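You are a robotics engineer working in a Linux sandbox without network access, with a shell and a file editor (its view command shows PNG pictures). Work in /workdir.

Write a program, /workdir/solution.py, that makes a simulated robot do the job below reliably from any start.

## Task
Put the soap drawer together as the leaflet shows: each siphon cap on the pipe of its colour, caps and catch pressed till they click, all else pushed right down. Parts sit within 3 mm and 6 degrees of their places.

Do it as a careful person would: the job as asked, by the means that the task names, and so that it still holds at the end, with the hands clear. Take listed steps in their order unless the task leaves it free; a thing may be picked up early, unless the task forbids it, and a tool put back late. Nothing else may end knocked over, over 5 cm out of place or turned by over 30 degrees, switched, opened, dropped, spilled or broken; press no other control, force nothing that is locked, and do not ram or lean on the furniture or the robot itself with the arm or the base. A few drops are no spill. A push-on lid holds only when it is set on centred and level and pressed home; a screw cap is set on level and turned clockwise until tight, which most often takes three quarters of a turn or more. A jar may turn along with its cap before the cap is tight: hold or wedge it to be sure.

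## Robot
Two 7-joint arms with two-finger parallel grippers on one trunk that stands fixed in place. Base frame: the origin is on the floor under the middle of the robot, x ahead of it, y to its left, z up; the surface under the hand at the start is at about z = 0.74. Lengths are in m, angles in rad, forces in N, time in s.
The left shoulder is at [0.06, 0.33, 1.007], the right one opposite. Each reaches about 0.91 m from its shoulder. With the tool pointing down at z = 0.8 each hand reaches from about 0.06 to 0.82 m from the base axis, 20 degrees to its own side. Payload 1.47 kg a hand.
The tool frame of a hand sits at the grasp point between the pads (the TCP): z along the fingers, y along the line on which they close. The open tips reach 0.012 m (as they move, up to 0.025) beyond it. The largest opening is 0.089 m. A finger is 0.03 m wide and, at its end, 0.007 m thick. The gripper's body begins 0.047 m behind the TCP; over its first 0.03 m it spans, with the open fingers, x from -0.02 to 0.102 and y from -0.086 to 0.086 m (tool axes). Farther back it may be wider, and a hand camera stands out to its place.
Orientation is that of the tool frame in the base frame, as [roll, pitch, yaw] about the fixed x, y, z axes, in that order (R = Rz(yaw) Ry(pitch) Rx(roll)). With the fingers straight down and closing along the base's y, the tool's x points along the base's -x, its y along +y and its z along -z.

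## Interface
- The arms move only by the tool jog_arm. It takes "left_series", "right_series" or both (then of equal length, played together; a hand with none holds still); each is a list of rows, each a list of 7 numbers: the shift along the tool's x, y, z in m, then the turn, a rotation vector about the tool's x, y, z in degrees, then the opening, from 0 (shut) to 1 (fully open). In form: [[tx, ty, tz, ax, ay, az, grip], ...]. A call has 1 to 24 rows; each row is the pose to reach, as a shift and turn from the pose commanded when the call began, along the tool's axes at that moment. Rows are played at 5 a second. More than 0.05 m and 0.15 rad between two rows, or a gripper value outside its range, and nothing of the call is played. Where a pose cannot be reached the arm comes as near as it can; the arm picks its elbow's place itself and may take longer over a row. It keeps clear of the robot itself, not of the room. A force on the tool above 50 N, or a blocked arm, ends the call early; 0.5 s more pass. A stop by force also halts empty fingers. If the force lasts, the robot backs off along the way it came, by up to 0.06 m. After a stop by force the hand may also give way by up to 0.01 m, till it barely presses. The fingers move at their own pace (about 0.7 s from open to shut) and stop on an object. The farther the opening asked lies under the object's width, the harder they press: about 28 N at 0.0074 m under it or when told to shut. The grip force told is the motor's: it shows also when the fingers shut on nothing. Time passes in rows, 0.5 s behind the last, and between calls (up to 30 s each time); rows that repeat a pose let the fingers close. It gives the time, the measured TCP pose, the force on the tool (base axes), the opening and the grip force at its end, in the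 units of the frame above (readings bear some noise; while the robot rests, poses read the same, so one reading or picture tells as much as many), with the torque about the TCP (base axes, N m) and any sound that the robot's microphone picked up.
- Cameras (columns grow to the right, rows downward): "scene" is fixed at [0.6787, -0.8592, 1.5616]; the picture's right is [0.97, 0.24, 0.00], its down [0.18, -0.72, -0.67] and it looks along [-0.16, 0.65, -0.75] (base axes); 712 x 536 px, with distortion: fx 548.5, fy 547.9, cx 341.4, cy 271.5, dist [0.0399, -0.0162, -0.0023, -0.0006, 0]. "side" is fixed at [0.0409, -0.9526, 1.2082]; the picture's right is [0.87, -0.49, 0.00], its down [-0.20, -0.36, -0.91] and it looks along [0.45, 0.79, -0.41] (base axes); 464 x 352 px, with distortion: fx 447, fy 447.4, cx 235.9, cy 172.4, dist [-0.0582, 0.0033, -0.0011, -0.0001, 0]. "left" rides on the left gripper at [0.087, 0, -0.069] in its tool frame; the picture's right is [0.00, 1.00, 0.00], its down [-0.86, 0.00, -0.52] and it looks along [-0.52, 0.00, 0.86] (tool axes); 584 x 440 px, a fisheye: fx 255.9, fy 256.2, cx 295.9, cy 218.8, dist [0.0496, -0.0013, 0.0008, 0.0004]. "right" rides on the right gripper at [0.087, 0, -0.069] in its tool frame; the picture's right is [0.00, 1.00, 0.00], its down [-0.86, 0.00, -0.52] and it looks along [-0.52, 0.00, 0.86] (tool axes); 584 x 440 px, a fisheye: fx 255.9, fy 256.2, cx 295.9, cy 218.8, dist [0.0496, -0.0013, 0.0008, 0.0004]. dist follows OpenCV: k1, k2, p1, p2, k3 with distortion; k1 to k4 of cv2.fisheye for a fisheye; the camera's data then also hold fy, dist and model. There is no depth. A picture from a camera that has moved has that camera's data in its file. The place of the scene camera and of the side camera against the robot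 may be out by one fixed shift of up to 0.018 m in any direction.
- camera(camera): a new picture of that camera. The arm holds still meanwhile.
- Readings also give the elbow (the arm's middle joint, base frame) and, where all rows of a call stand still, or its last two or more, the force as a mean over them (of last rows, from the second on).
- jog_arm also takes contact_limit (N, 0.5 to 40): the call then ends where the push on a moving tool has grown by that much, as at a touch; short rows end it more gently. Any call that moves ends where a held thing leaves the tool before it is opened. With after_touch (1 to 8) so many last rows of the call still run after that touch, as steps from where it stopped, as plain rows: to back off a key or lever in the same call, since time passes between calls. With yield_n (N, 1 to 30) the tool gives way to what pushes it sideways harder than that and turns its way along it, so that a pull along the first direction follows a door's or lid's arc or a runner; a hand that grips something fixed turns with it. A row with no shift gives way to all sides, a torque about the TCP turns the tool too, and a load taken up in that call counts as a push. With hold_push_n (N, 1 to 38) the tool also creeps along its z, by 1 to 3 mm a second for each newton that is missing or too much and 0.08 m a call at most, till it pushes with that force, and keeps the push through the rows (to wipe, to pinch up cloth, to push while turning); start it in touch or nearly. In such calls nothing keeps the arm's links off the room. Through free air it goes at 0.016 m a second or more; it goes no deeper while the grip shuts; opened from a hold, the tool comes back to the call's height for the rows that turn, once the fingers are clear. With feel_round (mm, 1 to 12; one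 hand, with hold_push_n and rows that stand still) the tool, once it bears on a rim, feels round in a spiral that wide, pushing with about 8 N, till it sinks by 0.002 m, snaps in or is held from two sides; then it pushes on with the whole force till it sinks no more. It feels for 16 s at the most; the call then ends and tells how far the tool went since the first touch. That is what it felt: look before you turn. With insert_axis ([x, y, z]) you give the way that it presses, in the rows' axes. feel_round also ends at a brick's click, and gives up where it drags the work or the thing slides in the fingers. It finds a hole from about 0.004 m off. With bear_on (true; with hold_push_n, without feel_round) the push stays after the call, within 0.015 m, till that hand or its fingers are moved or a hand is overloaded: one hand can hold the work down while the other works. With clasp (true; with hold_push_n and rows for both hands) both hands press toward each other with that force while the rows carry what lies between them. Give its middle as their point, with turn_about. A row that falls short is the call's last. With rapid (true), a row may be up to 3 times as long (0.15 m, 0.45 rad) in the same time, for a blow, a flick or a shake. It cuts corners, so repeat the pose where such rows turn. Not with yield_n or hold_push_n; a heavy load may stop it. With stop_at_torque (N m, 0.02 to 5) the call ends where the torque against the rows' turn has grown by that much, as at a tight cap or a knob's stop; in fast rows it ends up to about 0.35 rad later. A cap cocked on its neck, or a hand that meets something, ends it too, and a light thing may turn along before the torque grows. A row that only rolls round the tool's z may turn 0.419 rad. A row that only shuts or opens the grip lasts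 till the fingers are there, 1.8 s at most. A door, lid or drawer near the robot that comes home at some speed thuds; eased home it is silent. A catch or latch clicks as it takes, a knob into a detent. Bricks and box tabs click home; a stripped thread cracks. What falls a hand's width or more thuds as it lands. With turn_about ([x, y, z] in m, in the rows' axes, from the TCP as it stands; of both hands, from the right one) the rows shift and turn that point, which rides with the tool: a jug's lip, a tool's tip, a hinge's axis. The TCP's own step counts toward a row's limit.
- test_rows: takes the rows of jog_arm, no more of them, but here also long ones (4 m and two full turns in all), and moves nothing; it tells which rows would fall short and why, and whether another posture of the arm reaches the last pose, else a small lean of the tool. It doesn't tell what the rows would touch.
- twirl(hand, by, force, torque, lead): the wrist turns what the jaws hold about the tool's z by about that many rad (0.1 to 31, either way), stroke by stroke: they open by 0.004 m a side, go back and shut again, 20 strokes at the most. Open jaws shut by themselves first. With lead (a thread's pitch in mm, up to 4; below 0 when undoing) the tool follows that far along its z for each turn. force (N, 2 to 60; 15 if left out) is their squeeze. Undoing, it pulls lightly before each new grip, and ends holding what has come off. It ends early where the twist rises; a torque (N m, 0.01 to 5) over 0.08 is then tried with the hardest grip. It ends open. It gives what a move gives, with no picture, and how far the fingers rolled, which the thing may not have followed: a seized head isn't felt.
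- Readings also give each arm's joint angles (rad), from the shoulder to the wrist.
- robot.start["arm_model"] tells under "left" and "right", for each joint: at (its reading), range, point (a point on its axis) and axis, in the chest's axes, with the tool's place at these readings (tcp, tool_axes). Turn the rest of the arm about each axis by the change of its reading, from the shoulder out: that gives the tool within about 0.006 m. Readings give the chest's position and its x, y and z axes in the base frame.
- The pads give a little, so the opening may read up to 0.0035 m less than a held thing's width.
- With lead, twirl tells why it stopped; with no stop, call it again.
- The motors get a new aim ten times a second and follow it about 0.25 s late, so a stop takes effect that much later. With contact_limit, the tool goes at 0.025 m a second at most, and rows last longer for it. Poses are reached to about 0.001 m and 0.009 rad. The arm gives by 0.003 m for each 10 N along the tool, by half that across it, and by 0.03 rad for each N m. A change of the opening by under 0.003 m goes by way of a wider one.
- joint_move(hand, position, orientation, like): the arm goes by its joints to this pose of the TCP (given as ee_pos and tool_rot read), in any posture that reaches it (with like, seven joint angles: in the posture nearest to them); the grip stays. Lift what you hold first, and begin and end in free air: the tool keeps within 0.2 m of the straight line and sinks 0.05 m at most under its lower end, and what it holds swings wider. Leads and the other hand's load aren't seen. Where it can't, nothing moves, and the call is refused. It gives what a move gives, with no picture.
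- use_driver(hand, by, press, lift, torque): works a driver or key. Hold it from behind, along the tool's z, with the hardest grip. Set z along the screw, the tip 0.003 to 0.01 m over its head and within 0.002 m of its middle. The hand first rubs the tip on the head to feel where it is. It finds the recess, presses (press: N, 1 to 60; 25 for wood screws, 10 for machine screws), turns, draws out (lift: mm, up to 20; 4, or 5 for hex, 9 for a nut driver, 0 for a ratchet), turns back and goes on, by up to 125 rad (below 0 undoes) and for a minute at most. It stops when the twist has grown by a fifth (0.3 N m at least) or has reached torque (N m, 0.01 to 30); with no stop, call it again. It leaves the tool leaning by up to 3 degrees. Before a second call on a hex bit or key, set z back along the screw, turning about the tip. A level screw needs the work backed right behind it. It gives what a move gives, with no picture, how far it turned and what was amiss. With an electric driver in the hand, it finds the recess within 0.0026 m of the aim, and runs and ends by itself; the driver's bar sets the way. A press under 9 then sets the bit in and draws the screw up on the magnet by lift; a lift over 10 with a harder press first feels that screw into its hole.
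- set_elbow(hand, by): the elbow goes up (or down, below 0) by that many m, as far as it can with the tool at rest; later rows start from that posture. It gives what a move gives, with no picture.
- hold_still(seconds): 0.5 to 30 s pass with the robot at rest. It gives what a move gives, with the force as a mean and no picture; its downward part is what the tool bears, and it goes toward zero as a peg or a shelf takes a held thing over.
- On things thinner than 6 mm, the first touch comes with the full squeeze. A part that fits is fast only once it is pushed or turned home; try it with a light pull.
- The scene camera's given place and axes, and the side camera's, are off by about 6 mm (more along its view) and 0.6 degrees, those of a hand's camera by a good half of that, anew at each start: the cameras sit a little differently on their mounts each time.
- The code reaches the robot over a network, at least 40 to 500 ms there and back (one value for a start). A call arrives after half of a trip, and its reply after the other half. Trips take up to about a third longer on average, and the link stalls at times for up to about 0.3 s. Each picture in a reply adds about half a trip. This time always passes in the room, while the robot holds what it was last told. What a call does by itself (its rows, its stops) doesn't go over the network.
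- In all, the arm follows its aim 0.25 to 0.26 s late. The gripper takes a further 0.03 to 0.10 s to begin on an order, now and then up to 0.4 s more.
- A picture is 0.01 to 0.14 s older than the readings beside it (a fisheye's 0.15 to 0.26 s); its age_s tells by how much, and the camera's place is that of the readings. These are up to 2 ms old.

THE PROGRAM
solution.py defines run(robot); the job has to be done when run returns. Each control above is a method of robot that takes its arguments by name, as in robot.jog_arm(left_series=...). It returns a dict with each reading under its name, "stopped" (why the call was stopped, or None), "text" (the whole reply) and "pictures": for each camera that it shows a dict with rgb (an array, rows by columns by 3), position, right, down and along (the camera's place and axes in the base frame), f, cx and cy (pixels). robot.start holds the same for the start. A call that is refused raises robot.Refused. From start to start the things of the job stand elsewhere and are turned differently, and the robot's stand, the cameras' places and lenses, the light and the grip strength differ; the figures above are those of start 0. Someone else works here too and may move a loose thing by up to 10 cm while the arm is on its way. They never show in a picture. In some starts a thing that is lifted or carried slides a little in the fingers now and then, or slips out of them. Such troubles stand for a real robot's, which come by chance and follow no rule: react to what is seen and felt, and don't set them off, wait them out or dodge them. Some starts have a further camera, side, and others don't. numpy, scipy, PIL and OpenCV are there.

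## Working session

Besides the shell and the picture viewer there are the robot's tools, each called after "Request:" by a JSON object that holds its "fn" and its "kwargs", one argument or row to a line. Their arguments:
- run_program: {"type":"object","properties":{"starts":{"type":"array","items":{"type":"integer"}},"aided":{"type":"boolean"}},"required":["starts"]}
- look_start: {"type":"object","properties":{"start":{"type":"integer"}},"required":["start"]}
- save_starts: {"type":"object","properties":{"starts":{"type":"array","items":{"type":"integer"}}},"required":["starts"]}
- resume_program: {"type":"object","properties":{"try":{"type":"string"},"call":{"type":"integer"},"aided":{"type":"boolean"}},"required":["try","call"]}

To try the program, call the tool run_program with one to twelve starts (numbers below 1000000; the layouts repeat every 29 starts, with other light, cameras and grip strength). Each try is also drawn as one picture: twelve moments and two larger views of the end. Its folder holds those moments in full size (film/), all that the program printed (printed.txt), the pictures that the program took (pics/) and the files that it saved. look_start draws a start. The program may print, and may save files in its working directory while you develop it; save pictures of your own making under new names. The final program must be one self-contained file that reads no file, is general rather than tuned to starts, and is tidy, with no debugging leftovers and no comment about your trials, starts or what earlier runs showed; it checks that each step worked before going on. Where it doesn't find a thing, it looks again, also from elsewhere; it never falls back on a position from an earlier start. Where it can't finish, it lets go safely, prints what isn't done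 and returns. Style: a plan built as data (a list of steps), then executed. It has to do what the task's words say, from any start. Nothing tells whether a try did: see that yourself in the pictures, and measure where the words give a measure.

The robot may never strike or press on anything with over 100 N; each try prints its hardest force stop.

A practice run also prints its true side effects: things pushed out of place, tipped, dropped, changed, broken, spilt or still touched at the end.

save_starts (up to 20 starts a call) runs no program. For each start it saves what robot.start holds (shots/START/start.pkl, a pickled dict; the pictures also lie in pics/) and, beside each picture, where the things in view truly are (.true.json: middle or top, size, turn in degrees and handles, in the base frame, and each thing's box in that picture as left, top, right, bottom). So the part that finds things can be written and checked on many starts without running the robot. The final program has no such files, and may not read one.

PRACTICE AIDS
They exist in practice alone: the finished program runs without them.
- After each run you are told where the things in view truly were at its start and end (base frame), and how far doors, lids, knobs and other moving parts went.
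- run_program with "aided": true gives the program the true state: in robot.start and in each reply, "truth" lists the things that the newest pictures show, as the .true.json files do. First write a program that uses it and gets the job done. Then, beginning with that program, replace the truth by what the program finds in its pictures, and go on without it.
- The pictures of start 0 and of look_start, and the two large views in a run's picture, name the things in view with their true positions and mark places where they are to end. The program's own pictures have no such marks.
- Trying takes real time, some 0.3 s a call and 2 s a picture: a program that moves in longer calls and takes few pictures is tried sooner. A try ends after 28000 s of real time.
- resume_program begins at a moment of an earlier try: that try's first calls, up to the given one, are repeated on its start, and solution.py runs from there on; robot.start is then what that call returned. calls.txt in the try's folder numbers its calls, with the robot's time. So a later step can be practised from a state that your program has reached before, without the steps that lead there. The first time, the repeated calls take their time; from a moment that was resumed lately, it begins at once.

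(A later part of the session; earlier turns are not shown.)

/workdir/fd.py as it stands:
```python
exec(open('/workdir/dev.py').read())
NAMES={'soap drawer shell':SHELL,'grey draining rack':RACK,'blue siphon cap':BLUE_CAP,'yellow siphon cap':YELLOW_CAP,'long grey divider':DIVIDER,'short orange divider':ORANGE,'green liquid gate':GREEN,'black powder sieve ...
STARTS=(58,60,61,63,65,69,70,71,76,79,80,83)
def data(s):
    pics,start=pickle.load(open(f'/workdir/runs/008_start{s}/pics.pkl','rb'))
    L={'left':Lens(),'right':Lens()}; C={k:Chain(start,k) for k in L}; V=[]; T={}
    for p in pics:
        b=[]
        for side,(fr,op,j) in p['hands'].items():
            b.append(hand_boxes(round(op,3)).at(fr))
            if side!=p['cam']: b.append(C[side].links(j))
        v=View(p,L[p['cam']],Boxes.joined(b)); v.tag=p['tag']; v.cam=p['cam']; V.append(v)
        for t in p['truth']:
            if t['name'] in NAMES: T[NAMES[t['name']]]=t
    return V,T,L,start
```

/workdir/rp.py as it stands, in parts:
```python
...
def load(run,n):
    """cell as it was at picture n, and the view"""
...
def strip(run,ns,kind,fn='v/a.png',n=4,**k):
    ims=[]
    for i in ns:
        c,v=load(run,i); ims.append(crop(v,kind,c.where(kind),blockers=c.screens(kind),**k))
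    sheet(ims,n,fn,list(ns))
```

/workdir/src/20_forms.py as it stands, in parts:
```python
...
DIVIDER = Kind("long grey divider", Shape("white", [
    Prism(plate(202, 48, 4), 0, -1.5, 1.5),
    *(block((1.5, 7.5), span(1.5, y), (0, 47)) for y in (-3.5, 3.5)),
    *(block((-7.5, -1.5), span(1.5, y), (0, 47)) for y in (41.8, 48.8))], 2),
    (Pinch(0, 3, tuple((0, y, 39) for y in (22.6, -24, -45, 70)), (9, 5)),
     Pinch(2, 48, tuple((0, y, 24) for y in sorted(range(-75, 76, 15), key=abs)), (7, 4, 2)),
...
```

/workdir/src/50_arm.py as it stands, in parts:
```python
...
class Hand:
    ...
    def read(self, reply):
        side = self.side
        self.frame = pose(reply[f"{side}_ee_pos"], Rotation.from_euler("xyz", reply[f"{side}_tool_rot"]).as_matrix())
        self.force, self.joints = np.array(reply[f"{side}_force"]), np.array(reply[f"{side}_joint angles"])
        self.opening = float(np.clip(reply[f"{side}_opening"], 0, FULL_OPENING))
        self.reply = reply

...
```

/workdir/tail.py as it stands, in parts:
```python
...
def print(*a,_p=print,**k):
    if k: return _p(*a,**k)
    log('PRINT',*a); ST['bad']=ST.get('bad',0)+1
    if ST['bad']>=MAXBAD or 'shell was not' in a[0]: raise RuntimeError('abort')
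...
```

Request:
{"fn": "run_program", "kwargs": {
  "starts": [118,119,123,137,128,134,127,141],
  "aided": true
}}

```text
start 118: the program ran to its end; ended at 489 s after 286 calls; force stops 0; side effects: none; picture: runs/012_start118/film.png
truly, at the start (base frame, m): soap drawer shell middle [0.659, 0.026, 0.766], turned 98.0 degrees; long grey divider middle [0.871, 0.325, 0.747], turned 91.0 degrees; short orange divider middle [0.565, 0.292, 0.772], turned -94.0 degrees; green liquid gate middle [0.645, 0.287, 0.77], turned -94.0 degrees; purple gel cup middle [0.515, -0.132, 0.758], turned 129.0 degrees; black powder sieve middle [0.764, -0.139, 0.76], turned -137.0 degrees; teal softener cover middle [0.658, -0.361, 0.754], turned -100.0 degrees; white front panel middle [0.576, -0.227, 0.774], turned 178.0 degrees; blue siphon cap middle [0.59, -0.137, 0.756], turned -2.0 degrees; yellow siphon cap middle [0.681, -0.154, 0.756], turned 0.0 degrees; red release catch middle [0.719, 0.245, 0.762], turned 54.0 degrees; grey draining rack middle [0.648, 0.252, 0.752], turned -94.0 degrees
truly, at the end (base frame, m): soap drawer shell middle [0.599, 0.009, 0.766], turned 98.0 degrees; long grey divider middle [0.606, 0.015, 0.768], turned 98.0 degrees; short orange divider middle [0.565, 0.292, 0.772], turned -94.0 degrees; green liquid gate middle [0.645, 0.287, 0.77], turned -94.0 degrees; purple gel cup middle [0.515, -0.132, 0.758], turned 129.0 degrees; black powder sieve middle [0.764, -0.139, 0.76], turned -137.0 degrees; teal softener cover middle [0.658, -0.361, 0.754], turned -100.0 degrees; white front panel middle [0.576, -0.227, 0.774], turned 178.0 degrees; blue siphon cap middle [0.628, 0.055, 0.768], turned -46.0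 degrees; yellow siphon cap middle [0.541, 0.042, 0.768], turned 18.0 degrees; red release catch middle [0.719, 0.245, 0.762], turned 54.0 degrees; grey draining rack middle [0.648, 0.252, 0.752], turned -94.0 degrees

start 119: the program ran to its end; ended at 2084 s after 1053 calls; force stops 0; side effects: none; picture: runs/012_start119/film.png
truly, at the start (base frame, m): soap drawer shell middle [0.683, -0.05, 0.766], turned -90.0 degrees; long grey divider middle [0.6, 0.131, 0.758], turned 12.0 degrees; short orange divider middle [0.603, 0.224, 0.772], turned -77.0 degrees; green liquid gate middle [0.681, 0.242, 0.77], turned -77.0 degrees; purple gel cup middle [0.513, -0.022, 0.758], turned 79.0 degrees; black powder sieve middle [0.841, -0.12, 0.76], turned -76.0 degrees; teal softener cover middle [0.664, -0.399, 0.754], turned 73.0 degrees; white front panel middle [0.576, -0.274, 0.774], turned -6.0 degrees; blue siphon cap middle [0.52, -0.181, 0.756], turned -60.0 degrees; yellow siphon cap middle [0.738, -0.245, 0.756], turned -44.0 degrees; red release catch middle [0.83, 0.01, 0.754], turned -26.0 degrees; grey draining rack middle [0.694, 0.209, 0.752], turned -77.0 degrees
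truly, at the end (base frame, m): soap drawer shell middle [0.703, -0.014, 0.766], turned -90.0 degrees; long grey divider middle [0.695, 0.012, 0.759], turned 0.0 degrees; short orange divider middle [0.695, -0.05, 0.768], turned 92.0 degrees; green liquid gate middle [0.74, 0.022, 0.787], turned -90.0 degrees; purple gel cup middle [0.513, -0.022, 0.758], turned 79.0 degrees; black powder sieve middle [0.841, -0.12, 0.76], turned -76.0 degrees; teal softener cover middle [0.664, -0.399, 0.754], turned 73.0 degrees; white front panel middle [0.576, -0.274, 0.774], turned -6.0 degrees; blue siphon cap middle [0.667, -0.055, 0.768], turned -20.0 degrees; yellow siphon cap middle [0.755, -0.054, 0.768], turned -18.0 degrees; red release catch middle [0.83, 0.01, 0.754], turned -26.0 degrees

start 123: the program ran to its end; ended at 1079 s after 666 calls; force stops 0; side effects: none; picture: runs/012_start123/film.png
truly, at the start (base frame, m): soap drawer shell middle [0.579, -0.066, 0.766], turned -90.0 degrees; long grey divider middle [0.645, 0.214, 0.754], turned -155.0 degrees; short orange divider middle [0.498, 0.218, 0.772], turned -68.0 degrees; green liquid gate middle [0.567, 0.261, 0.77], turned -68.0 degrees; purple gel cup middle [0.719, -0.313, 0.758], turned -74.0 degrees; black powder sieve middle [0.739, -0.072, 0.76], turned -77.0 degrees; teal softener cover middle [0.545, -0.35, 0.754], turned 99.0 degrees; white front panel middle [0.41, -0.39, 0.774], turned -101.0 degrees; blue siphon cap middle [0.406, -0.135, 0.756], turned -172.0 degrees; yellow siphon cap middle [0.547, -0.221, 0.756], turned -88.0 degrees; red release catch middle [0.702, 0.13, 0.754], turned -72.0 degrees; grey draining rack middle [0.59, 0.216, 0.752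], turned -68.0 degrees
truly, at the end (base frame, m): soap drawer shell middle [0.49, -0.035, 0.766], turned -92.0 degrees; long grey divider middle [0.482, -0.04, 0.768], turned -92.0 degrees; short orange divider middle [0.481, -0.075, 0.768], turned -92.0 degrees; green liquid gate middle [0.529, 0.0, 0.766], turned -92.0 degrees; purple gel cup middle [0.443, 0.003, 0.762], turned 88.0 degrees; black powder sieve middle [0.556, -0.001, 0.764], turned -93.0 degrees; teal softener cover middle [0.43, -0.073, 0.794], turned -92.0 degrees; white front panel middle [0.41, -0.39, 0.774], turned -101.0 degrees; blue siphon cap middle [0.453, -0.074, 0.768], turned -150.0 degrees; yellow siphon cap middle [0.541, -0.077, 0.768], turned 79.0 degrees; red release catch middle [0.594, -0.079, 0.779], turned 88.0 degrees; grey draining rack middle [0.59, 0.216, 0.752], turned -68.0 degrees; soap drawer leaflet middle [0.925, -0.033, 0.873], turned -88.0 degrees

start 137: the program ran to its end; ended at 1442 s after 924 calls; force stops 0; side effects: none; picture: runs/012_start137/film.png
truly, at the start (base frame, m): soap drawer shell middle [0.617, -0.01, 0.766], turned 75.0 degrees; long grey divider middle [0.827, 0.286, 0.747], turned -112.0 degrees; short orange divider middle [0.528, 0.242, 0.772], turned -88.0 degrees; green liquid gate middle [0.608, 0.245, 0.77], turned -88.0 degrees; purple gel cup middle [0.835, -0.032, 0.758], turned -20.0 degrees; black powder sieve middle [0.772, -0.223, 0.76], turned 153.0 degrees; teal softener cover middle [0.571, -0.321, 0.754], turned 26.0 degrees; white front panel middle [0.703, -0.455, 0.774], turned 12.0 degrees; blue siphon cap middle [0.579, -0.2, 0.756], turned 169.0 degrees; yellow siphon cap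 middle [0.692, -0.191, 0.756], turned -162.0 degrees; red release catch middle [0.68, 0.322, 0.754], turned -89.0 degrees; grey draining rack middle [0.615, 0.211, 0.752], turned -88.0 degrees
truly, at the end (base frame, m): soap drawer shell middle [0.623, -0.008, 0.766], turned 75.0 degrees; long grey divider middle [0.632, -0.005, 0.768], turned 75.0 degrees; short orange divider middle [0.641, 0.03, 0.768], turned 75.0 degrees; green liquid gate middle [0.577, -0.033, 0.766], turned -105.0 degrees; purple gel cup middle [0.66, -0.055, 0.762], turned 75.0 degrees; black powder sieve middle [0.55, -0.025, 0.764], turned -104.0 degrees; teal softener cover middle [0.689, 0.017, 0.794], turned 75.0 degrees; white front panel middle [0.737, -0.038, 0.775], turned 75.0 degrees; blue siphon cap middle [0.668, 0.023, 0.768], turned 153.0 degrees; yellow siphon cap middle [0.583, 0.045, 0.768], turned -178.0 degrees; red release catch middle [0.531, 0.058, 0.779], turned 75.0 degrees; grey draining rack middle [0.614, 0.211, 0.752], turned -88.0 degrees

start 128: the program ran to its end; ended at 546 s after 320 calls; force stops 0; side effects: sd gate is still touched; picture: runs/012_start128/film.png
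truly, at the start (base frame, m): soap drawer shell middle [0.633, -0.118, 0.766], turned -79.0 degrees; long grey divider middle [0.72, 0.199, 0.752], turned -121.0 degrees; short orange divider middle [0.539, 0.153, 0.772], turned -97.0 degrees; green liquid gate middle [0.619, 0.142, 0.77], turned -97.0 degrees; purple gel cup middle [0.545, -0.503, 0.758], turned -18.0 degrees; black powder sieve middle [0.908, -0.309, 0.76], turned 44.0 degrees; teal softener cover middle [0.649, -0.478, 0.754], turned 102.0 degrees; white front panel middle [0.678, -0.37, 0.774], turned -162.0 degrees; blue siphon cap middle [0.55, -0.255, 0.756], turned -124.0 degrees; yellow siphon cap middle [0.659, -0.274, 0.756], turned -136.0 degrees; red release catch middle [0.789, -0.048, 0.754], turned -75.0 degrees; grey draining rack middle [0.619, 0.107, 0.752], turned -97.0 degrees
truly, at the end (base frame, m): soap drawer shell middle [0.583, -0.104, 0.766], turned -80.0 degrees; long grey divider middle [0.576, -0.11, 0.768], turned -80.0 degrees; short orange divider middle [0.582, -0.146, 0.768], turned 100.0 degrees; green liquid gate middle [0.612, -0.063, 0.826], turned -80.0 degrees; purple gel cup middle [0.545, -0.503, 0.758], turned -18.0 degrees; black powder sieve middle [0.908, -0.309, 0.76], turned 44.0 degrees; teal softener cover middle [0.649, -0.478, 0.754], turned 102.0 degrees; white front panel middle [0.678, -0.37, 0.774], turned -162.0 degrees; blue siphon cap middle [0.555, -0.151, 0.768], turned -161.0 degrees; yellow siphon cap middle [0.641, -0.135, 0.768], turned 49.0 degrees; red release catch middle [0.789, -0.048, 0.754], turned -75.0 degrees; grey draining rack middle [0.618, 0.107, 0.752], turned -97.0 degrees; soap drawer leaflet middle [1.035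, -0.023, 0.873], turned -84.0 degrees

start 134: the program ran to its end; ended at 865 s after 535 calls; force stops 0; side effects: none; picture: runs/012_start134/film.png
truly, at the start (base frame, m): soap drawer shell middle [0.585, -0.018, 0.766], turned -104.0 degrees; long grey divider middle [0.547, 0.157, 0.771], turned -110.0 degrees; short orange divider middle [0.543, 0.256, 0.772], turned -92.0 degrees; green liquid gate middle [0.623, 0.252, 0.77], turned -92.0 degrees; purple gel cup middle [0.779, -0.168, 0.758], turned -2.0 degrees; black powder sieve middle [0.775, -0.338, 0.76], turned -92.0 degrees; teal softener cover middle [0.611, -0.371, 0.754], turned 119.0 degrees; white front panel middle [0.464, -0.39, 0.774], turned 81.0 degrees; blue siphon cap middle [0.538, -0.173, 0.756], turned 61.0 degrees; yellow siphon cap middle [0.701, -0.161, 0.756], turned 21.0 degrees; red release catch middle [0.679, 0.243, 0.762], turned 35.0 degrees; grey draining rack middle [0.626, 0.217, 0.752], turned -92.0 degrees
truly, at the end (base frame, m): soap drawer shell middle [0.583, -0.018, 0.766], turned -106.0 degrees; long grey divider middle [0.574, -0.02, 0.768], turned -106.0 degrees; short orange divider middle [0.564, -0.055, 0.768], turned -106.0 degrees; green liquid gate middle [0.629, 0.007, 0.766], turned -106.0 degrees; purple gel cup middle [0.546, 0.03, 0.762], turned 74.0 degrees; black powder sieve middle [0.655, 0.0, 0.764], turned -106.0 degrees; teal softener cover middle [0.514, -0.041, 0.794], turned -107.0 degrees; white front panel middle [0.464, -0.39, 0.774], turned 81.0 degrees; blue siphon cap middle [0.537, -0.047, 0.768], turned 31.0 degrees; yellow siphon cap middle [0.622, -0.071, 0.768], turned -1.0 degrees;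 red release catch middle [0.673, -0.086, 0.779], turned 74.0 degrees; grey draining rack middle [0.625, 0.218, 0.752], turned -92.0 degrees

start 127: the program ran to its end; ended at 894 s after 508 calls; force stops 0; side effects: none; picture: runs/012_start127/film.png
truly, at the start (base frame, m): soap drawer shell middle [0.64, -0.061, 0.766], turned 90.0 degrees; long grey divider middle [0.528, 0.098, 0.753], turned 76.0 degrees; short orange divider middle [0.584, 0.22, 0.772], turned -108.0 degrees; green liquid gate middle [0.66, 0.195, 0.77], turned -108.0 degrees; purple gel cup middle [0.872, -0.344, 0.758], turned 47.0 degrees; black powder sieve middle [0.702, -0.3, 0.76], turned -112.0 degrees; teal softener cover middle [0.652, -0.422, 0.754], turned 47.0 degrees; white front panel middle [0.515, -0.286, 0.774], turned -68.0 degrees; blue siphon cap middle [0.492, -0.088, 0.756], turned -29.0 degrees; yellow siphon cap middle [0.7, -0.183, 0.756], turned -69.0 degrees; red release catch middle [0.729, 0.088, 0.762], turned -54.0 degrees; guest soap middle [0.55, 0.975, 0.751], turned -82.0 degrees
truly, at the end (base frame, m): soap drawer shell middle [0.668, -0.059, 0.766], turned 90.0 degrees; long grey divider middle [0.677, -0.053, 0.768], turned 90.0 degrees; short orange divider middle [0.676, -0.018, 0.768], turned -89.0 degrees; green liquid gate middle [0.631, -0.094, 0.766], turned -91.0 degrees; purple gel cup middle [0.715, -0.095, 0.762], turned -90.0 degrees; black powder sieve middle [0.602, -0.095, 0.764], turned 90.0 degrees; teal softener cover middle [0.652, -0.422, 0.754], turned 47.0 degrees; white front panel middle [0.515, -0.286, 0.774], turned -68.0 degrees; blue siphon cap middle [0.704, -0.017, 0.768], turned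 -75.0 degrees; yellow siphon cap middle [0.616, -0.018, 0.768], turned -52.0 degrees; red release catch middle [0.728, 0.089, 0.762], turned -54.0 degrees; soap drawer leaflet middle [0.965, -0.038, 0.873], turned -86.0 degrees; grey draining rack middle [0.653, 0.16, 0.752], turned -108.0 degrees

start 141: the program ran to its end; ended at 1324 s after 897 calls; force stops 0; side effects: sd front is still touched; picture: runs/012_start141/film.png
truly, at the start (base frame, m): soap drawer shell middle [0.72, -0.086, 0.766], turned 77.0 degrees; long grey divider middle [0.864, 0.179, 0.747], turned -92.0 degrees; short orange divider middle [0.575, 0.256, 0.772], turned -100.0 degrees; green liquid gate middle [0.654, 0.243, 0.77], turned -100.0 degrees; purple gel cup middle [0.842, -0.305, 0.758], turned -146.0 degrees; black powder sieve middle [0.757, -0.292, 0.76], turned 101.0 degrees; teal softener cover middle [0.597, -0.444, 0.754], turned -110.0 degrees; white front panel middle [0.603, -0.321, 0.774], turned 167.0 degrees; blue siphon cap middle [0.59, -0.246, 0.756], turned -25.0 degrees; yellow siphon cap middle [0.527, -0.131, 0.756], turned -77.0 degrees; red release catch middle [0.751, 0.185, 0.762], turned -50.0 degrees; grey draining rack middle [0.653, 0.207, 0.752], turned -100.0 degrees
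truly, at the end (base frame, m): soap drawer shell middle [0.592, -0.087, 0.766], turned 78.0 degrees; long grey divider middle [0.601, -0.083, 0.768], turned 78.0 degrees; short orange divider middle [0.608, -0.049, 0.768], turned -102.0 degrees; green liquid gate middle [0.547, -0.114, 0.766], turned -102.0 degrees; purple gel cup middle [0.631, -0.132, 0.762], turned -102.0 degrees; black powder sieve middle [0.52, -0.108, 0.764], turned -102.0 degrees; teal softener cover middle [0.657, -0.059, 0.794], turned 78.0 degrees; white front panel middle [0.708, -0.109, 0.838], turned 79.0 degrees; blue siphon cap middle [0.636, -0.054, 0.768], turned -61.0 degrees; yellow siphon cap middle [0.549, -0.036, 0.768], turned -117.0 degrees; red release catch middle [0.497, -0.025, 0.779], turned -102.0 degrees; grey draining rack middle [0.652, 0.208, 0.752], turned -99.0 degrees; soap drawer leaflet middle [1.039, -0.033, 0.873], turned -84.0 degrees
```

```bash
cd /workdir; for r in runs/012_*; do echo "== $r"; grep -E "PRINT|FAILED|ABORT|left the tool|Error|unwind|survey" $r/log.txt | cut -c1-150 | uniq -f2 | head -12; done
```

```text
== runs/012_start118
   0     0   survey
 262   438   PRINT orange divider: no hand can get hold of the orange divider
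 286   489  ABORT
== runs/012_start119
   0     0   survey
1048  2071  ==== FAILED green gate
1053  2084  PRINT Not done: green gate, black sieve, purple cup, teal cover, red catch, white front panel
== runs/012_start123
   0     0   survey
 355   597    unwind right
 642  1039   PRINT white front panel: no hand can get hold of the white front panel
 666  1079  ABORT
== runs/012_start127
   0     0   survey
 149   266   PRINT long grey divider: the long grey divider has moved
 298   534    ~ jog_arm stopped in row 1 (left hand): the held thing left the tool; the commanded pose is now the measured one {}
 298   534    unwind right
 304   545   PRINT green gate: the green gate slipped out of the fingers
 380   678    ~ jog_arm stopped in row 6 (right hand): the held thing left the tool; the commanded pose is now the measured one {}
 380   678   PRINT black sieve: the black sieve slipped out of the fingers
 497   878   PRINT purple cup: the purple cup slipped out of the fingers
 508   894   PRINT purple cup: no hand can get hold of the purple cup
 508   894  ABORT
== runs/012_start128
   0     0   survey
 320   546   PRINT green gate: there is no way on for the green gate
 320   546  ABORT
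== runs/012_start134
   0     0   survey
 372   617   PRINT purple cup: the purple cup is no longer where it was seen
 517   836   PRINT white front panel: no hand can get hold of the white front panel
 535   865  ABORT
== runs/012_start137
   0     0   survey
 615  1047   PRINT white front panel: the white front panel would not go in
 924  1442  PRINT The drawer is put together.
 924  1442  ABORT
== runs/012_start141
   0     0   survey
 251   450    unwind right
 657  1073   PRINT white front panel: the white front panel would not go in
 897  1323  ABORT
```

```bash
cd /workdir; f(){ grep -v "opening\|push \|as much" runs/012_start$1/log.txt | awk -v a=$2 -v b=$3 '$1>=a && $1<=b' | cut -c1-165; }; echo 118; f 118 125 265; echo 128; f 128 245 330
```

```text
118
 127   212    feel 5.0 False left [0.5 0.7 3.3] F [-0.4  0.5 -0.3] z13.1
 128   214    ~ jog_arm None {'heard': 'snap'}
 131   219   clicked True
 131   219   inspect yellow cap
 139   230    refit shell l27,l28 0.49  d [1.8 0.6 0.3] 0.1deg err [ 0. -1.  0.]
 139   230    refit yellow cap l27,l28 0.57  d [-0.4  0.7 -1.4] 4.3deg err [-1.  0. -2.]
 139   230   => seen True off [ 0.7  0.2 -1.4] r[ -0.6  -0.3 -85.7] [ 0.89 -1.4   0.59]
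 139   230  ==== DONE yellow cap
 139   230  carry_out
 139   230   locate long grey divider
 142   235    refit long grey divider l29 0.86  d [0.1 0.3 0.7] 2.7deg err [ 1. -1.  0.]
 145   240    refit long grey divider l29,l30 0.70  d [ 0.   0.5 -0.3] 1.5deg err [ 1. -0.  1.]
 145   240   slide shell [r w3 o19 t0 c0.00]
 145   240    seize shell [r w3 o19 t0 c0.00]
 148   246     refit shell r31 0.59  d [-2.4  0.3  0.3] 0.0deg err [-2. -0.  0.]
 148   246     refit shell r31 0.59  d [-2.4  0.3  0.3] 0.0deg err [-2. -0.  0.]
 151   250     feel 5.0 True left [ 0.1 -0.9 -0.4] F [ 0.5 -0.6  0.5]
 155   257    feel 14.0 True left [-1.1 -0.2  0.1] F [-0.4 -0.3  1.9] z0.8
 157   260    locate shell
 162   269     refit shell l32 0.60  d [ 2.  -0.1 -0.5] 0.8deg err [0. 1. 0.]
 162   269   locate long grey divider
 165   273    refit long grey divider l33 0.87  d [ 0.2 -1.   0.6] 1.5deg err [ 1. -1.  1.]
 168   278    refit long grey divider l33,l34 0.68  d [ 0.1  0.2 -0.7] 1.3deg err [ 1. -1.  0.]
 168   278   slide long grey divider [l w10 o26 t33 c1.75]
 168   278    seize long grey divider [l w10 o26 t33 c1.75]
 172   286     refit long grey divider l35 0.76  d [-1.   1.5 -0.3] 2.5deg err [-0.  0. -1.]
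 172   286     refit long grey divider l35 0.76  d [-1.   1.5 -0.3] 2.5deg err [-0.  0. -1.]
 176   291     feel 5.0 True left [1.  1.8 0.9] F [-0.5  0.7  0.9]
 180   298    feel 14.0 True left [-1.  -0.7  0.6] F [-0.8  0.4  0.2] z6.4
 182   301    locate long grey divider
 185   303     refit long grey divider l36 0.86  d [ 0.6 -0.5 -0.1] 1.1deg err [ 1. -1. -0.]
 188   308     refit long grey divider l36,l37 0.74  d [0.  0.1 0. ] 1.0deg err [ 1. -1.  0.]
 188   308   locate long grey divider
 191   314    refit long grey divider l38 0.87  d [0.2 0.1 0.2] 1.2deg err [ 1. -1.  0.]
 194   319    refit long grey divider l38,l39 0.72  d [ 0.  -0.2 -1.1] 1.1deg err [ 1. -1. -1.]
 194   319   seize long grey divider [l w10 o26 t10 c1.30]
 197   327    refit long grey divider l40 0.67  d [-0.9  1.4  2.9] 5.1deg err [-0.  0.  0.]
 197   327    refit long grey divider l40,l38,l39 0.60  d [-0.1  0.5  0.2] 0.5deg err [ 1. -0. -0.]
 199   331    feel 5.0 True left [ 1.3 -0.   1.6] F [ 0.6 -0.8 -0.1]
 202   334   hand_over left [r w3 o19 t39 c0.00]
 214   351    gauge l41,r42,r44 0.37 [0.35, 0.37, 0.38, 0.32, 0.34, 0.34] 0.42 [-1.6 -1.1 -0.9] r[-0.2  1.  -0.2] err [-1.  0.  0.]
 214   351    seize long grey divider [r w3 o19 t40 c0.00]
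 218   362     gauge r45 0.45 [0.28, 0.31, 0.4, 0.35, 0.06, 0.3] 0.45 [-4.7 -0.3 -0.1] r[-0.6  1.9 -0.2] err [ 0. -3.  3.]
 218   362     gauge r45,r42,r44 0.40 [0.39, 0.4, 0.4, 0.4, 0.08, 0.2] 0.4 [-0.6 -0.2 -0.2] r[-0.3  0.9 -0. ] err [-1. -0.  1.]
 221   372     feel 5.0 True left [ 0.  -0.3 -1.8] F [-0.3  0.2  0.6]
 227   381   insert long grey divider [r w3 o17 t0 c0.01]
 235   392    refit shell r46,l47 0.44  d [-1.9 -0.1  0.3] 0.1deg err [-2.  1.  1.]
 235   392    gauge r46,l47 0.44 [0.44, 0.44, 0.43, 0.36, 0.37, 0.37] 0.44 [ 0.1 -0.4 -0.3] r[-0.1 -0.1 -0.2] err [0. 0. 1.]
 237   397    feel 5.0 True left [0.6 1.7 0.3] F [-0.5  0.6 -0.3] z55.7
 243   407    feel 5.0 True left [0.7 0.1 1.9] F [-0.6 -0.1  1. ] z4.4
 247   414   clicked False
 247   414   inspect long grey divider
 256   428    refit shell l48,l49 0.35  d [-0.3  0.7 -0.6] 0.1deg err [-0.  1.  0.]
 256   428    refit long grey divider l48,l49 0.49  d [-0.3 -0.6 -2. ] 1.2deg err [-0.  0. -1.]
 256   428   => seen True off [-0.5  0.4 -1.3] r[ 0.  -1.2 -0.1] [ 1.1  -1.35  1.23]
 256   428  ==== DONE long grey divider
 256   428  carry_out
 256   428   locate orange divider
 259   432    refit orange divider l50 0.74  d [-0.3 12.7 -1.6] 2.8deg err [ 1.  0. -2.]
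 262   438    refit orange divider l50,l51 0.69  d [ 1.3 -0.8  0.7] 0.3deg err [ 2. -0. -1.]
 262   438   PRINT orange divider: no hand can get hold of the orange divider
 262   438   locate orange divider
 265   445    refit orange divider l52 0.74  d [-0.9 -0.3  0.8] 0.8deg err [ 1. -0. -0.]
128
 245   414    refit shell r47,r48 0.43  d [ 0.5 -0.6 -0. ] 0.0deg err [ 0. -0.  0.]
 245   414    refit long grey divider r47,r48 0.36  d [ 0.2 -0.2 -0.4] 0.3deg err [1. 0. 0.]
 245   414   => seen True off [ 0.2  0.2 -0.1] r[ 0.1 -0.1 -0.3] [ 0.24 -0.1   0.34]
 245   414  ==== DONE long grey divider
 245   414  carry_out
 245   414   locate orange divider
 248   418    refit orange divider l49 0.74  d [-0.9 -0.2  3.7] 1.1deg err [-0. -0.  0.]
 252   426    refit orange divider l49,l50 0.68  d [-0.2 -0.2  0.2] 1.1deg err [-0. -0.  0.]
 252   426   seize orange divider [r w3 o19 t0 c0.04]
 253   426    ~ short {'left hand would fall short': 'row 8, 9, 10, 11, 12, 13, 14, 15, 16, 17, 18, 19, 20, 21, 22, 23, 24 (row 8: joint 7 at its end (1 is at the
 254   426    ~ short {'left hand would fall short': 'row 9, 10, 11, 12, 13, 14, 15, 16, 17, 18, 19, 20, 21, 22, 23, 24 (row 9: joint 7 at its end (1 is at the sh
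 255   426    ~ short {'left hand would fall short': 'row 10, 11, 12, 13, 14, 15, 16, 17, 18, 19, 20, 21, 22, 23, 24 (row 10: joint 7 at its end (1 is at the shou
 260   441    refit orange divider r51 0.78  d [ 1.1 -0.3 -0.5] 1.3deg err [ 0. -1. -0.]
 260   441    refit orange divider r51,l49,l50 0.64  d [ 0.6  0.2 -0.1] 1.1deg err [ 0. -0.  0.]
 263   447    feel 5.0 True left [-0.2  0.7  0.4] F [ 0.4  0.2 -0.3]
 267   452   insert orange divider [r w3 o17 t0 c0.13]
 275   466    refit shell r52,l53 0.47  d [-0.6  0.1 -0.1] 0.0deg err [-1. -0.  0.]
 275   466    gauge r52,l53 0.69 [0.69, 0.69, 0.7, 0.67, 0.67, 0.67] 0.71 [-0.9 -0.7 -0.1] r[-0.1 -0.  -0.3] err [0. 0. 0.]
 277   469    feel 5.0 True left [0.7 0.4 0.9] F [-0.5 -0.1 -0.8] z56.2
 284   481    feel 5.0 False left [-0.1  0.7  2.6] F [ 0.1 -0.7  0.7] z4.9
 288   489   clicked False
 288   489   inspect orange divider
 295   500    refit shell r54,r55 0.49  d [-5.1 -2.5 -0.3] 0.7deg err [ 0. -1. -0.]
 295   500    refit orange divider r54,r55 0.59  d [ 2.5 -0.2 -1. ] 1.5deg err [ 2. -1. -1.]
 295   500   => seen True off [ 2.4 -0.6 -0.4] r[ 0.  -1.5 -0. ] [ 1.86 -0.39  1.51]
 295   500  ==== DONE orange divider
 295   500  carry_out
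 295   500   locate green gate
 298   505    refit green gate l56 0.74  d [-1.5 -1.   0.6] 0.4deg err [-0. -1. -0.]
 301   511    refit green gate l56,l57 0.68  d [-0.3  0.7  0.4] 0.3deg err [-1.  0.  0.]
 301   511   seize green gate [l w3 o19 t0 c0.00]
 304   519    refit green gate l58 0.76  d [ 1.1 -0.  -0.2] 0.4deg err [0. 0. 0.]
 304   519    refit green gate l58,l56,l57 0.57  d [ 0.5 -0.3 -0.4] 0.9deg err [-0.  0. -0.]
 306   524    feel 5.0 True left [-2.7 -1.5  0.1] F [ 0.1 -0.5 -0.1]
 311   530   insert green gate [l w3 o17 t0 c0.05]
 320   546    refit shell l59,r60 0.48  d [-1.5  0.2 -0. ] 0.2deg err [-1. -1. -0.]
 320   546    gauge l59,r60 0.63 [0.59, 0.59, 0.59, 0.63, 0.54, 0.54] 0.63 [ 0.5  0.4 58.6] r[   1.1 -180.    -0.9] err [ 0. -0. -1.]
 320   546   clicked False
 320   546   PRINT green gate: there is no way on for the green gate
 320   546   PRINT green gate: there is no way on for the green gate
 320   546   PRINT green gate: there is no way on for the green gate
 320   546   PRINT green gate: there is no way on for the green gate
 320   546   PRINT green gate: there is no way on for the green gate
 320   546  ABORT
 320   546  cpu 101.826495591
```

```bash
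cd /workdir; f(){ grep -v "opening\|push \|as much" runs/012_start$1/log.txt | awk -v a=$2 -v b=$3 '$1>=a && $1<=b' | cut -c1-165; }; echo 119; f 119 135 420
```

```text
119
 137   275    refit long grey divider l29 0.47  d [ 0.6 -0.6 -0.7] 1.0deg err [-38.  -7.  -8.]
 140   281    refit long grey divider l29,l30 0.44  d [-0.4  0.   0.5] 3.1deg err [-38.  -7.  -9.]
 140   281   slide shell [r w3 o19 t0 c0.02]
 140   281    seize shell [r w3 o19 t0 c0.02]
 143   292     refit shell r31 0.73  d [ 0.4  0.4 -0.5] 0.0deg err [ 1. -0.  0.]
 143   292     refit shell r31 0.73  d [ 0.4  0.4 -0.5] 0.0deg err [ 1. -0.  0.]
 147   299     feel 5.0 True left [ 1.3  0.7 -0.5] F [-0.4  0.6  0.2]
 152   308    feel 14.0 True left [ 0.3 -0.3  0.2] F [ 0.2 -0.2 -0.2] z0.3
 154   312    locate shell
 157   317     refit shell r32 0.71  d [ 0.1 -0.1  0.1] 0.5deg err [ 1. -1.  0.]
 157   317   locate long grey divider
 160   323    refit long grey divider l33 0.58  d [ 0.3 -0.5  0.4] 0.7deg err [-38.  -8.  -8.]
 163   329    refit long grey divider l33,l34 0.44  d [-6.7 -0.8  0.2] 4.3deg err [-45.  -8.  -6.]
 163   329   seize long grey divider [l w48 o64 t5 c0.27]
 167   342    refit long grey divider l35 0.52  d [-1.8 -0.5 -0.1] 4.3deg err [-47.  -9.  -8.]
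 167   342    refit long grey divider l35,l33,l34 0.42  d [-0.1 -0.  -0.3] 0.4deg err [-45.  -9.  -7.]
 170   348    feel 5.0 True left [ 0.4 -0.3 -0.6] F [ 0.3 -0.4  0.9]
 173   353   hand_over left [r w3 o19 t44 c0.00]
 186   373    gauge l36,r37,r39 0.31 [0.22, 0.22, 0.22, 0.27, 0.28, 0.31] 0.33 [0.  0.8 0. ] r[ 38.3  -3.6 175.7] err [-43.  -1. -13.]
 186   373   hand_over left [r w3 o19 t45 c0.00]
 200   400    gauge l40,r41,r43 0.31 [0.31, 0.31, 0.31, 0.27, 0.28, 0.28] 0.33 [-0.3 -0.2  0.7] r[ 1.2  0.8 -0.4] err [41. 17. -1.]
 200   400    seize long grey divider [r w3 o19 t44 c0.00]
 203   410     gauge r44 0.46 [0.46, 0.46, 0.46, 0.47, 0.02, 0.05] 0.47 [0.2 0.1 0.6] r[ 0.4 -0.  -0.1] err [42. 17. -1.]
 203   410     gauge r44,r41,r43 0.32 [0.32, 0.32, 0.32, 0.32, 0.04, 0.06] 0.32 [-0.2 -0.3  0.3] r[ 0.1 -0.3 -0.7] err [43. 17. -1.]
 206   420     feel 5.0 True left [ 0.1 -0.8  0.6] F [0.  0.3 0.1]
 213   433   insert long grey divider [r w3 o17 t12 c0.09]
 221   450    refit shell r45,l46 0.50  d [-0.2  0.   0.1] 0.1deg err [ 0. -1.  0.]
 221   450    gauge r45,l46 0.42 [0.42, 0.4, 0.4, 0.36, 0.3, 0.29] 0.43 [-1.1  0.   0.7] r[-0.5 -0.   0.3] err [-47.   0.   1.]
 223   455    feel 5.0 True left [ 0.1 -0.4 -0.4] F [-0.3 -1.  -0.2] z55.2
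 227   465    feel 5.0 True left [1.  0.2 3.7] F [-0.7  0.4  3.7] z6.9
 232   476   clicked False
 232   476   inspect long grey divider
 240   489    refit shell r47,r48 0.51  d [2.2 0.2 0.1] 0.0deg err [ 1. -0.  1.]
 240   489    refit long grey divider r47,r48 0.26  d [-1.5 -1.8 -3.2] 1.6deg err [-45.  -2. -32.]
 240   489   => seen True off [ 1.8 -1.4 -2.1] r[-1.3 -0.7 -0.5] [ 1.75 -2.08  1.58]
 240   489  ==== DONE long grey divider
 240   489  carry_out
 240   489   locate orange divider
 243   495    refit orange divider l49 0.77  d [-2.2 -0.5 -0.5] 1.0deg err [-1.  0. -2.]
 247   503    refit orange divider l49,l50 0.70  d [0.8 0.  1.2] 1.8deg err [ 1.  1. -1.]
 247   503   seize orange divider [l w3 o19 t24 c0.35]
 252   514    refit orange divider l51 0.70  d [0.2 0.1 0.3] 2.5deg err [-0.  1. -0.]
 252   514    refit orange divider l51,l49,l50 0.70  d [0.2 0.1 1.1] 2.6deg err [-0.  0.  1.]
 254   518    feel 5.0 True left [-1.8  0.7 -0.3] F [-1.   0.3 -0.1]
 258   525   insert orange divider [l w3 o17 t24 c0.46]
 267   544    refit shell l52,r53 0.49  d [-0.9 -0.  -0.4] 0.2deg err [-0. -0.  0.]
 267   544    gauge l52,r53 0.76 [0.76, 0.76, 0.76, 0.71, 0.71, 0.71] 0.76 [-0.7 -0.6  0.3] r[-0.2  0.   0.5] err [-0. -1.  0.]
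 270   548    feel 5.0 True left [-0.7 -0.3  0.8] F [-0.2  0.3  0. ] z55.9
 278   561    feel 5.0 False left [-0.4  0.6 25.4] F [-0.5  0.   0.5] z27.5
 283   572   clicked False
 283   572   inspect orange divider
 291   583    refit shell r54,r55 0.50  d [ 1.6 -0.   0.4] 0.1deg err [ 0. -0.  0.]
 291   583    refit orange divider r54,r55 0.56  d [-0.3  7.1 -2.3] 12.9deg err [ 1. -0. -1.]
 291   583   => seen True off [-0.3  7.1 19.7] r[   1.8   19.7 -177. ] [ 1.94 19.08 12.87]
 291   583   seize orange divider [r w3 o19 t2 c0.11]
 295   594    refit orange divider r56 0.67  d [-0.8  2.7 -0. ] 1.7deg err [ 0.  3. -1.]
 295   594    refit orange divider r56,r54,r55 0.61  d [-0.6  0.1  0.5] 1.9deg err [ 1. -0. -0.]
 299   601    feel 5.0 True left [-0.2  0.8 -0.6] F [ 0.5 -1.1  0.2]
 302   606   insert orange divider [r w3 o17 t12 c0.10]
 311   625    refit shell r57,l58 0.58  d [ 0.2 -0.5 -0.2] 0.1deg err [ 1. -1.  0.]
 311   625    gauge r57,l58 0.65 [0.65, 0.64, 0.64, 0.64, 0.63, 0.63] 0.66 [-0.8  0.7 -0. ] r[ 0.3 -0.1  0.2] err [ 0. -0. -0.]
 313   629    feel 5.0 True left [ 0.5  0.3 -0.5] F [-0.1  0.3  0.9] z54.8
 318   638    feel 5.0 False left [ 0.4 -0.1 24.5] F [1.6 0.3 0.3] z26.8
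 323   649   clicked False
 323   649   inspect orange divider
 331   664    refit shell r59,r60 0.59  d [0.7 0.2 0.2] 0.2deg err [ 0. -1.  0.]
 331   664    refit orange divider r59,r60 0.63  d [-1.2  8.6 -4.1] 15.5deg err [ 1. -1.  0.]
 331   664   => seen True off [-1.3  8.5 18.6] r[14.7 -2.4  4.3] [ 3.22 17.78 15.52]
 331   664   seize orange divider [r w3 o19 t4 c0.04]
 335   675    refit orange divider r61 0.64  d [ 0.1  0.8 -0.1] 0.4deg err [ 1. -0.  0.]
 335   675    refit orange divider r61,r59,r60 0.69  d [0.  0.3 0. ] 0.5deg err [ 1. -1.  0.]
 338   680    feel 5.0 True left [-0.4  0.2 -0.9] F [ 0.   0.2 -0.7]
 341   685   insert orange divider [r w3 o17 t12 c0.10]
 349   702    refit shell r62,l63 0.61  d [ 0.1 -0.4 -0.2] 0.1deg err [ 0. -1.  0.]
 349   702    gauge r62,l63 0.64 [0.64, 0.65, 0.65, 0.59, 0.58, 0.57] 0.65 [-1.9  0.7  0. ] r[-0.2  0.1  0.3] err [-0. -2.  0.]
 351   706    feel 5.0 True left [1.  0.2 0.6] F [0.6 0.2 0.9] z55.8
 359   719    feel 5.0 False left [ 0.9  0.1 25. ] F [-0.9 -0.7  1.3] z27.3
 364   730   clicked False
 364   730   inspect orange divider
 372   745    refit shell r64,r65 0.52  d [1.7 2.  0.3] 0.1deg err [ 1. -0.  1.]
 372   745    refit orange divider r64,r65 0.60  d [-5.6 11.  -4.9] 20.7deg err [-0. -0.  0.]
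 372   745   => seen True off [-5.7 11.  18.1] r[18.9  0.7  8.4] [ 5.84 16.79 20.69]
 372   745   seize orange divider [r w3 o19 t7 c0.10]
 375   750    refit orange divider r66 0.76  d [ 0.  -1.3 -0.7] 0.6deg err [ 0. -2. -0.]
 375   750    refit orange divider r66,r64,r65 0.67  d [-0.2  0.3  0. ] 0.7deg err [-0. -0.  0.]
 377   755    feel 5.0 True left [-0.2  0.5 -0. ] F [0.5 0.5 0.7]
 379   759   insert orange divider [r w3 o17 t12 c0.12]
 387   776    refit shell r67,l68 0.52  d [-0.6 -0.5 -0.6] 0.2deg err [ 0.  0. -0.]
 387   776    gauge r67,l68 0.68 [0.68, 0.69, 0.68, 0.62, 0.62, 0.62] 0.69 [ 1.7 -1.3  0.8] r[-0.3 -0.1  0.8] err [ 1. -1. -0.]
 389   780    feel 5.0 True left [-0.5  0.8 -0.6] F [ 0.1 -0.6 -0.8] z54.3
 397   792    feel 5.0 False left [-0.1  0.4 25. ] F [-0.5 -0.3  1. ] z26.9
 402   802   clicked False
 402   802   inspect orange divider
 411   820    refit shell r69,r70 0.58  d [0.5 0.4 0.6] 0.1deg err [ 1. -0.  1.]
 411   820    refit orange divider r69,r70 0.62  d [-5.3 11.6 -5.1] 20.8deg err [1. 0. 1.]
 411   820   => seen True off [-5.5 11.5 17.6] r[  -0.2   27.7 -168.6] [ 6.19 16.39 20.8 ]
 411   820   seize orange divider [r w3 o19 t7 c0.08]
 415   830    refit orange divider r71 0.73  d [ 0.2  0.  -0.2] 0.3deg err [1. 0. 1.]
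 415   830    refit orange divider r71,r69,r70 0.69  d [ 0.1  0.3 -0. ] 0.6deg err [1. 0. 1.]
 418   836    feel 5.0 True left [ 1.3 -0.3  1.2] F [ 0.8 -0.2 -0.5]
```

```bash
cd /workdir; cat > t.py <<'E'
exec(open('rp.py').read())
strip('012_start119',(29,30,33,34,37,41,46,48),DIVIDER,size=(380,330),pad=40)
for n in (29,36,46,47,48):
    c,v=load('012_start119',n); print(n,c.truth.get(DIVIDER))
E
python t.py
```

```text
29 {'name': 'long grey divider', 'centre': [0.6, 0.131, 0.758], 'size': [0.015, 0.202, 0.048], 'yaw': 12.0, 'tilt': 90, 'foot_top_z': [0.734, 0.782]}
36 {'name': 'long grey divider', 'centre': [0.527, 0.008, 0.928], 'size': [0.015, 0.202, 0.048], 'yaw': -70.0, 'tilt': 129, 'foot_top_z': [0.878, 0.978]}
46 {'name': 'long grey divider', 'centre': [0.737, -0.012, 0.828], 'size': [0.015, 0.202, 0.048], 'yaw': 89.0, 'tilt': 0, 'foot_top_z': [0.803, 0.852]}
47 {'name': 'long grey divider', 'centre': [0.737, -0.01, 0.798], 'size': [0.015, 0.202, 0.048], 'yaw': 90.0, 'tilt': 19, 'foot_top_z': [0.743, 0.853]}
48 {'name': 'long grey divider', 'centre': [0.737, -0.01, 0.798], 'size': [0.015, 0.202, 0.048], 'yaw': 90.0, 'tilt': 19, 'foot_top_z': [0.743, 0.853]}
```

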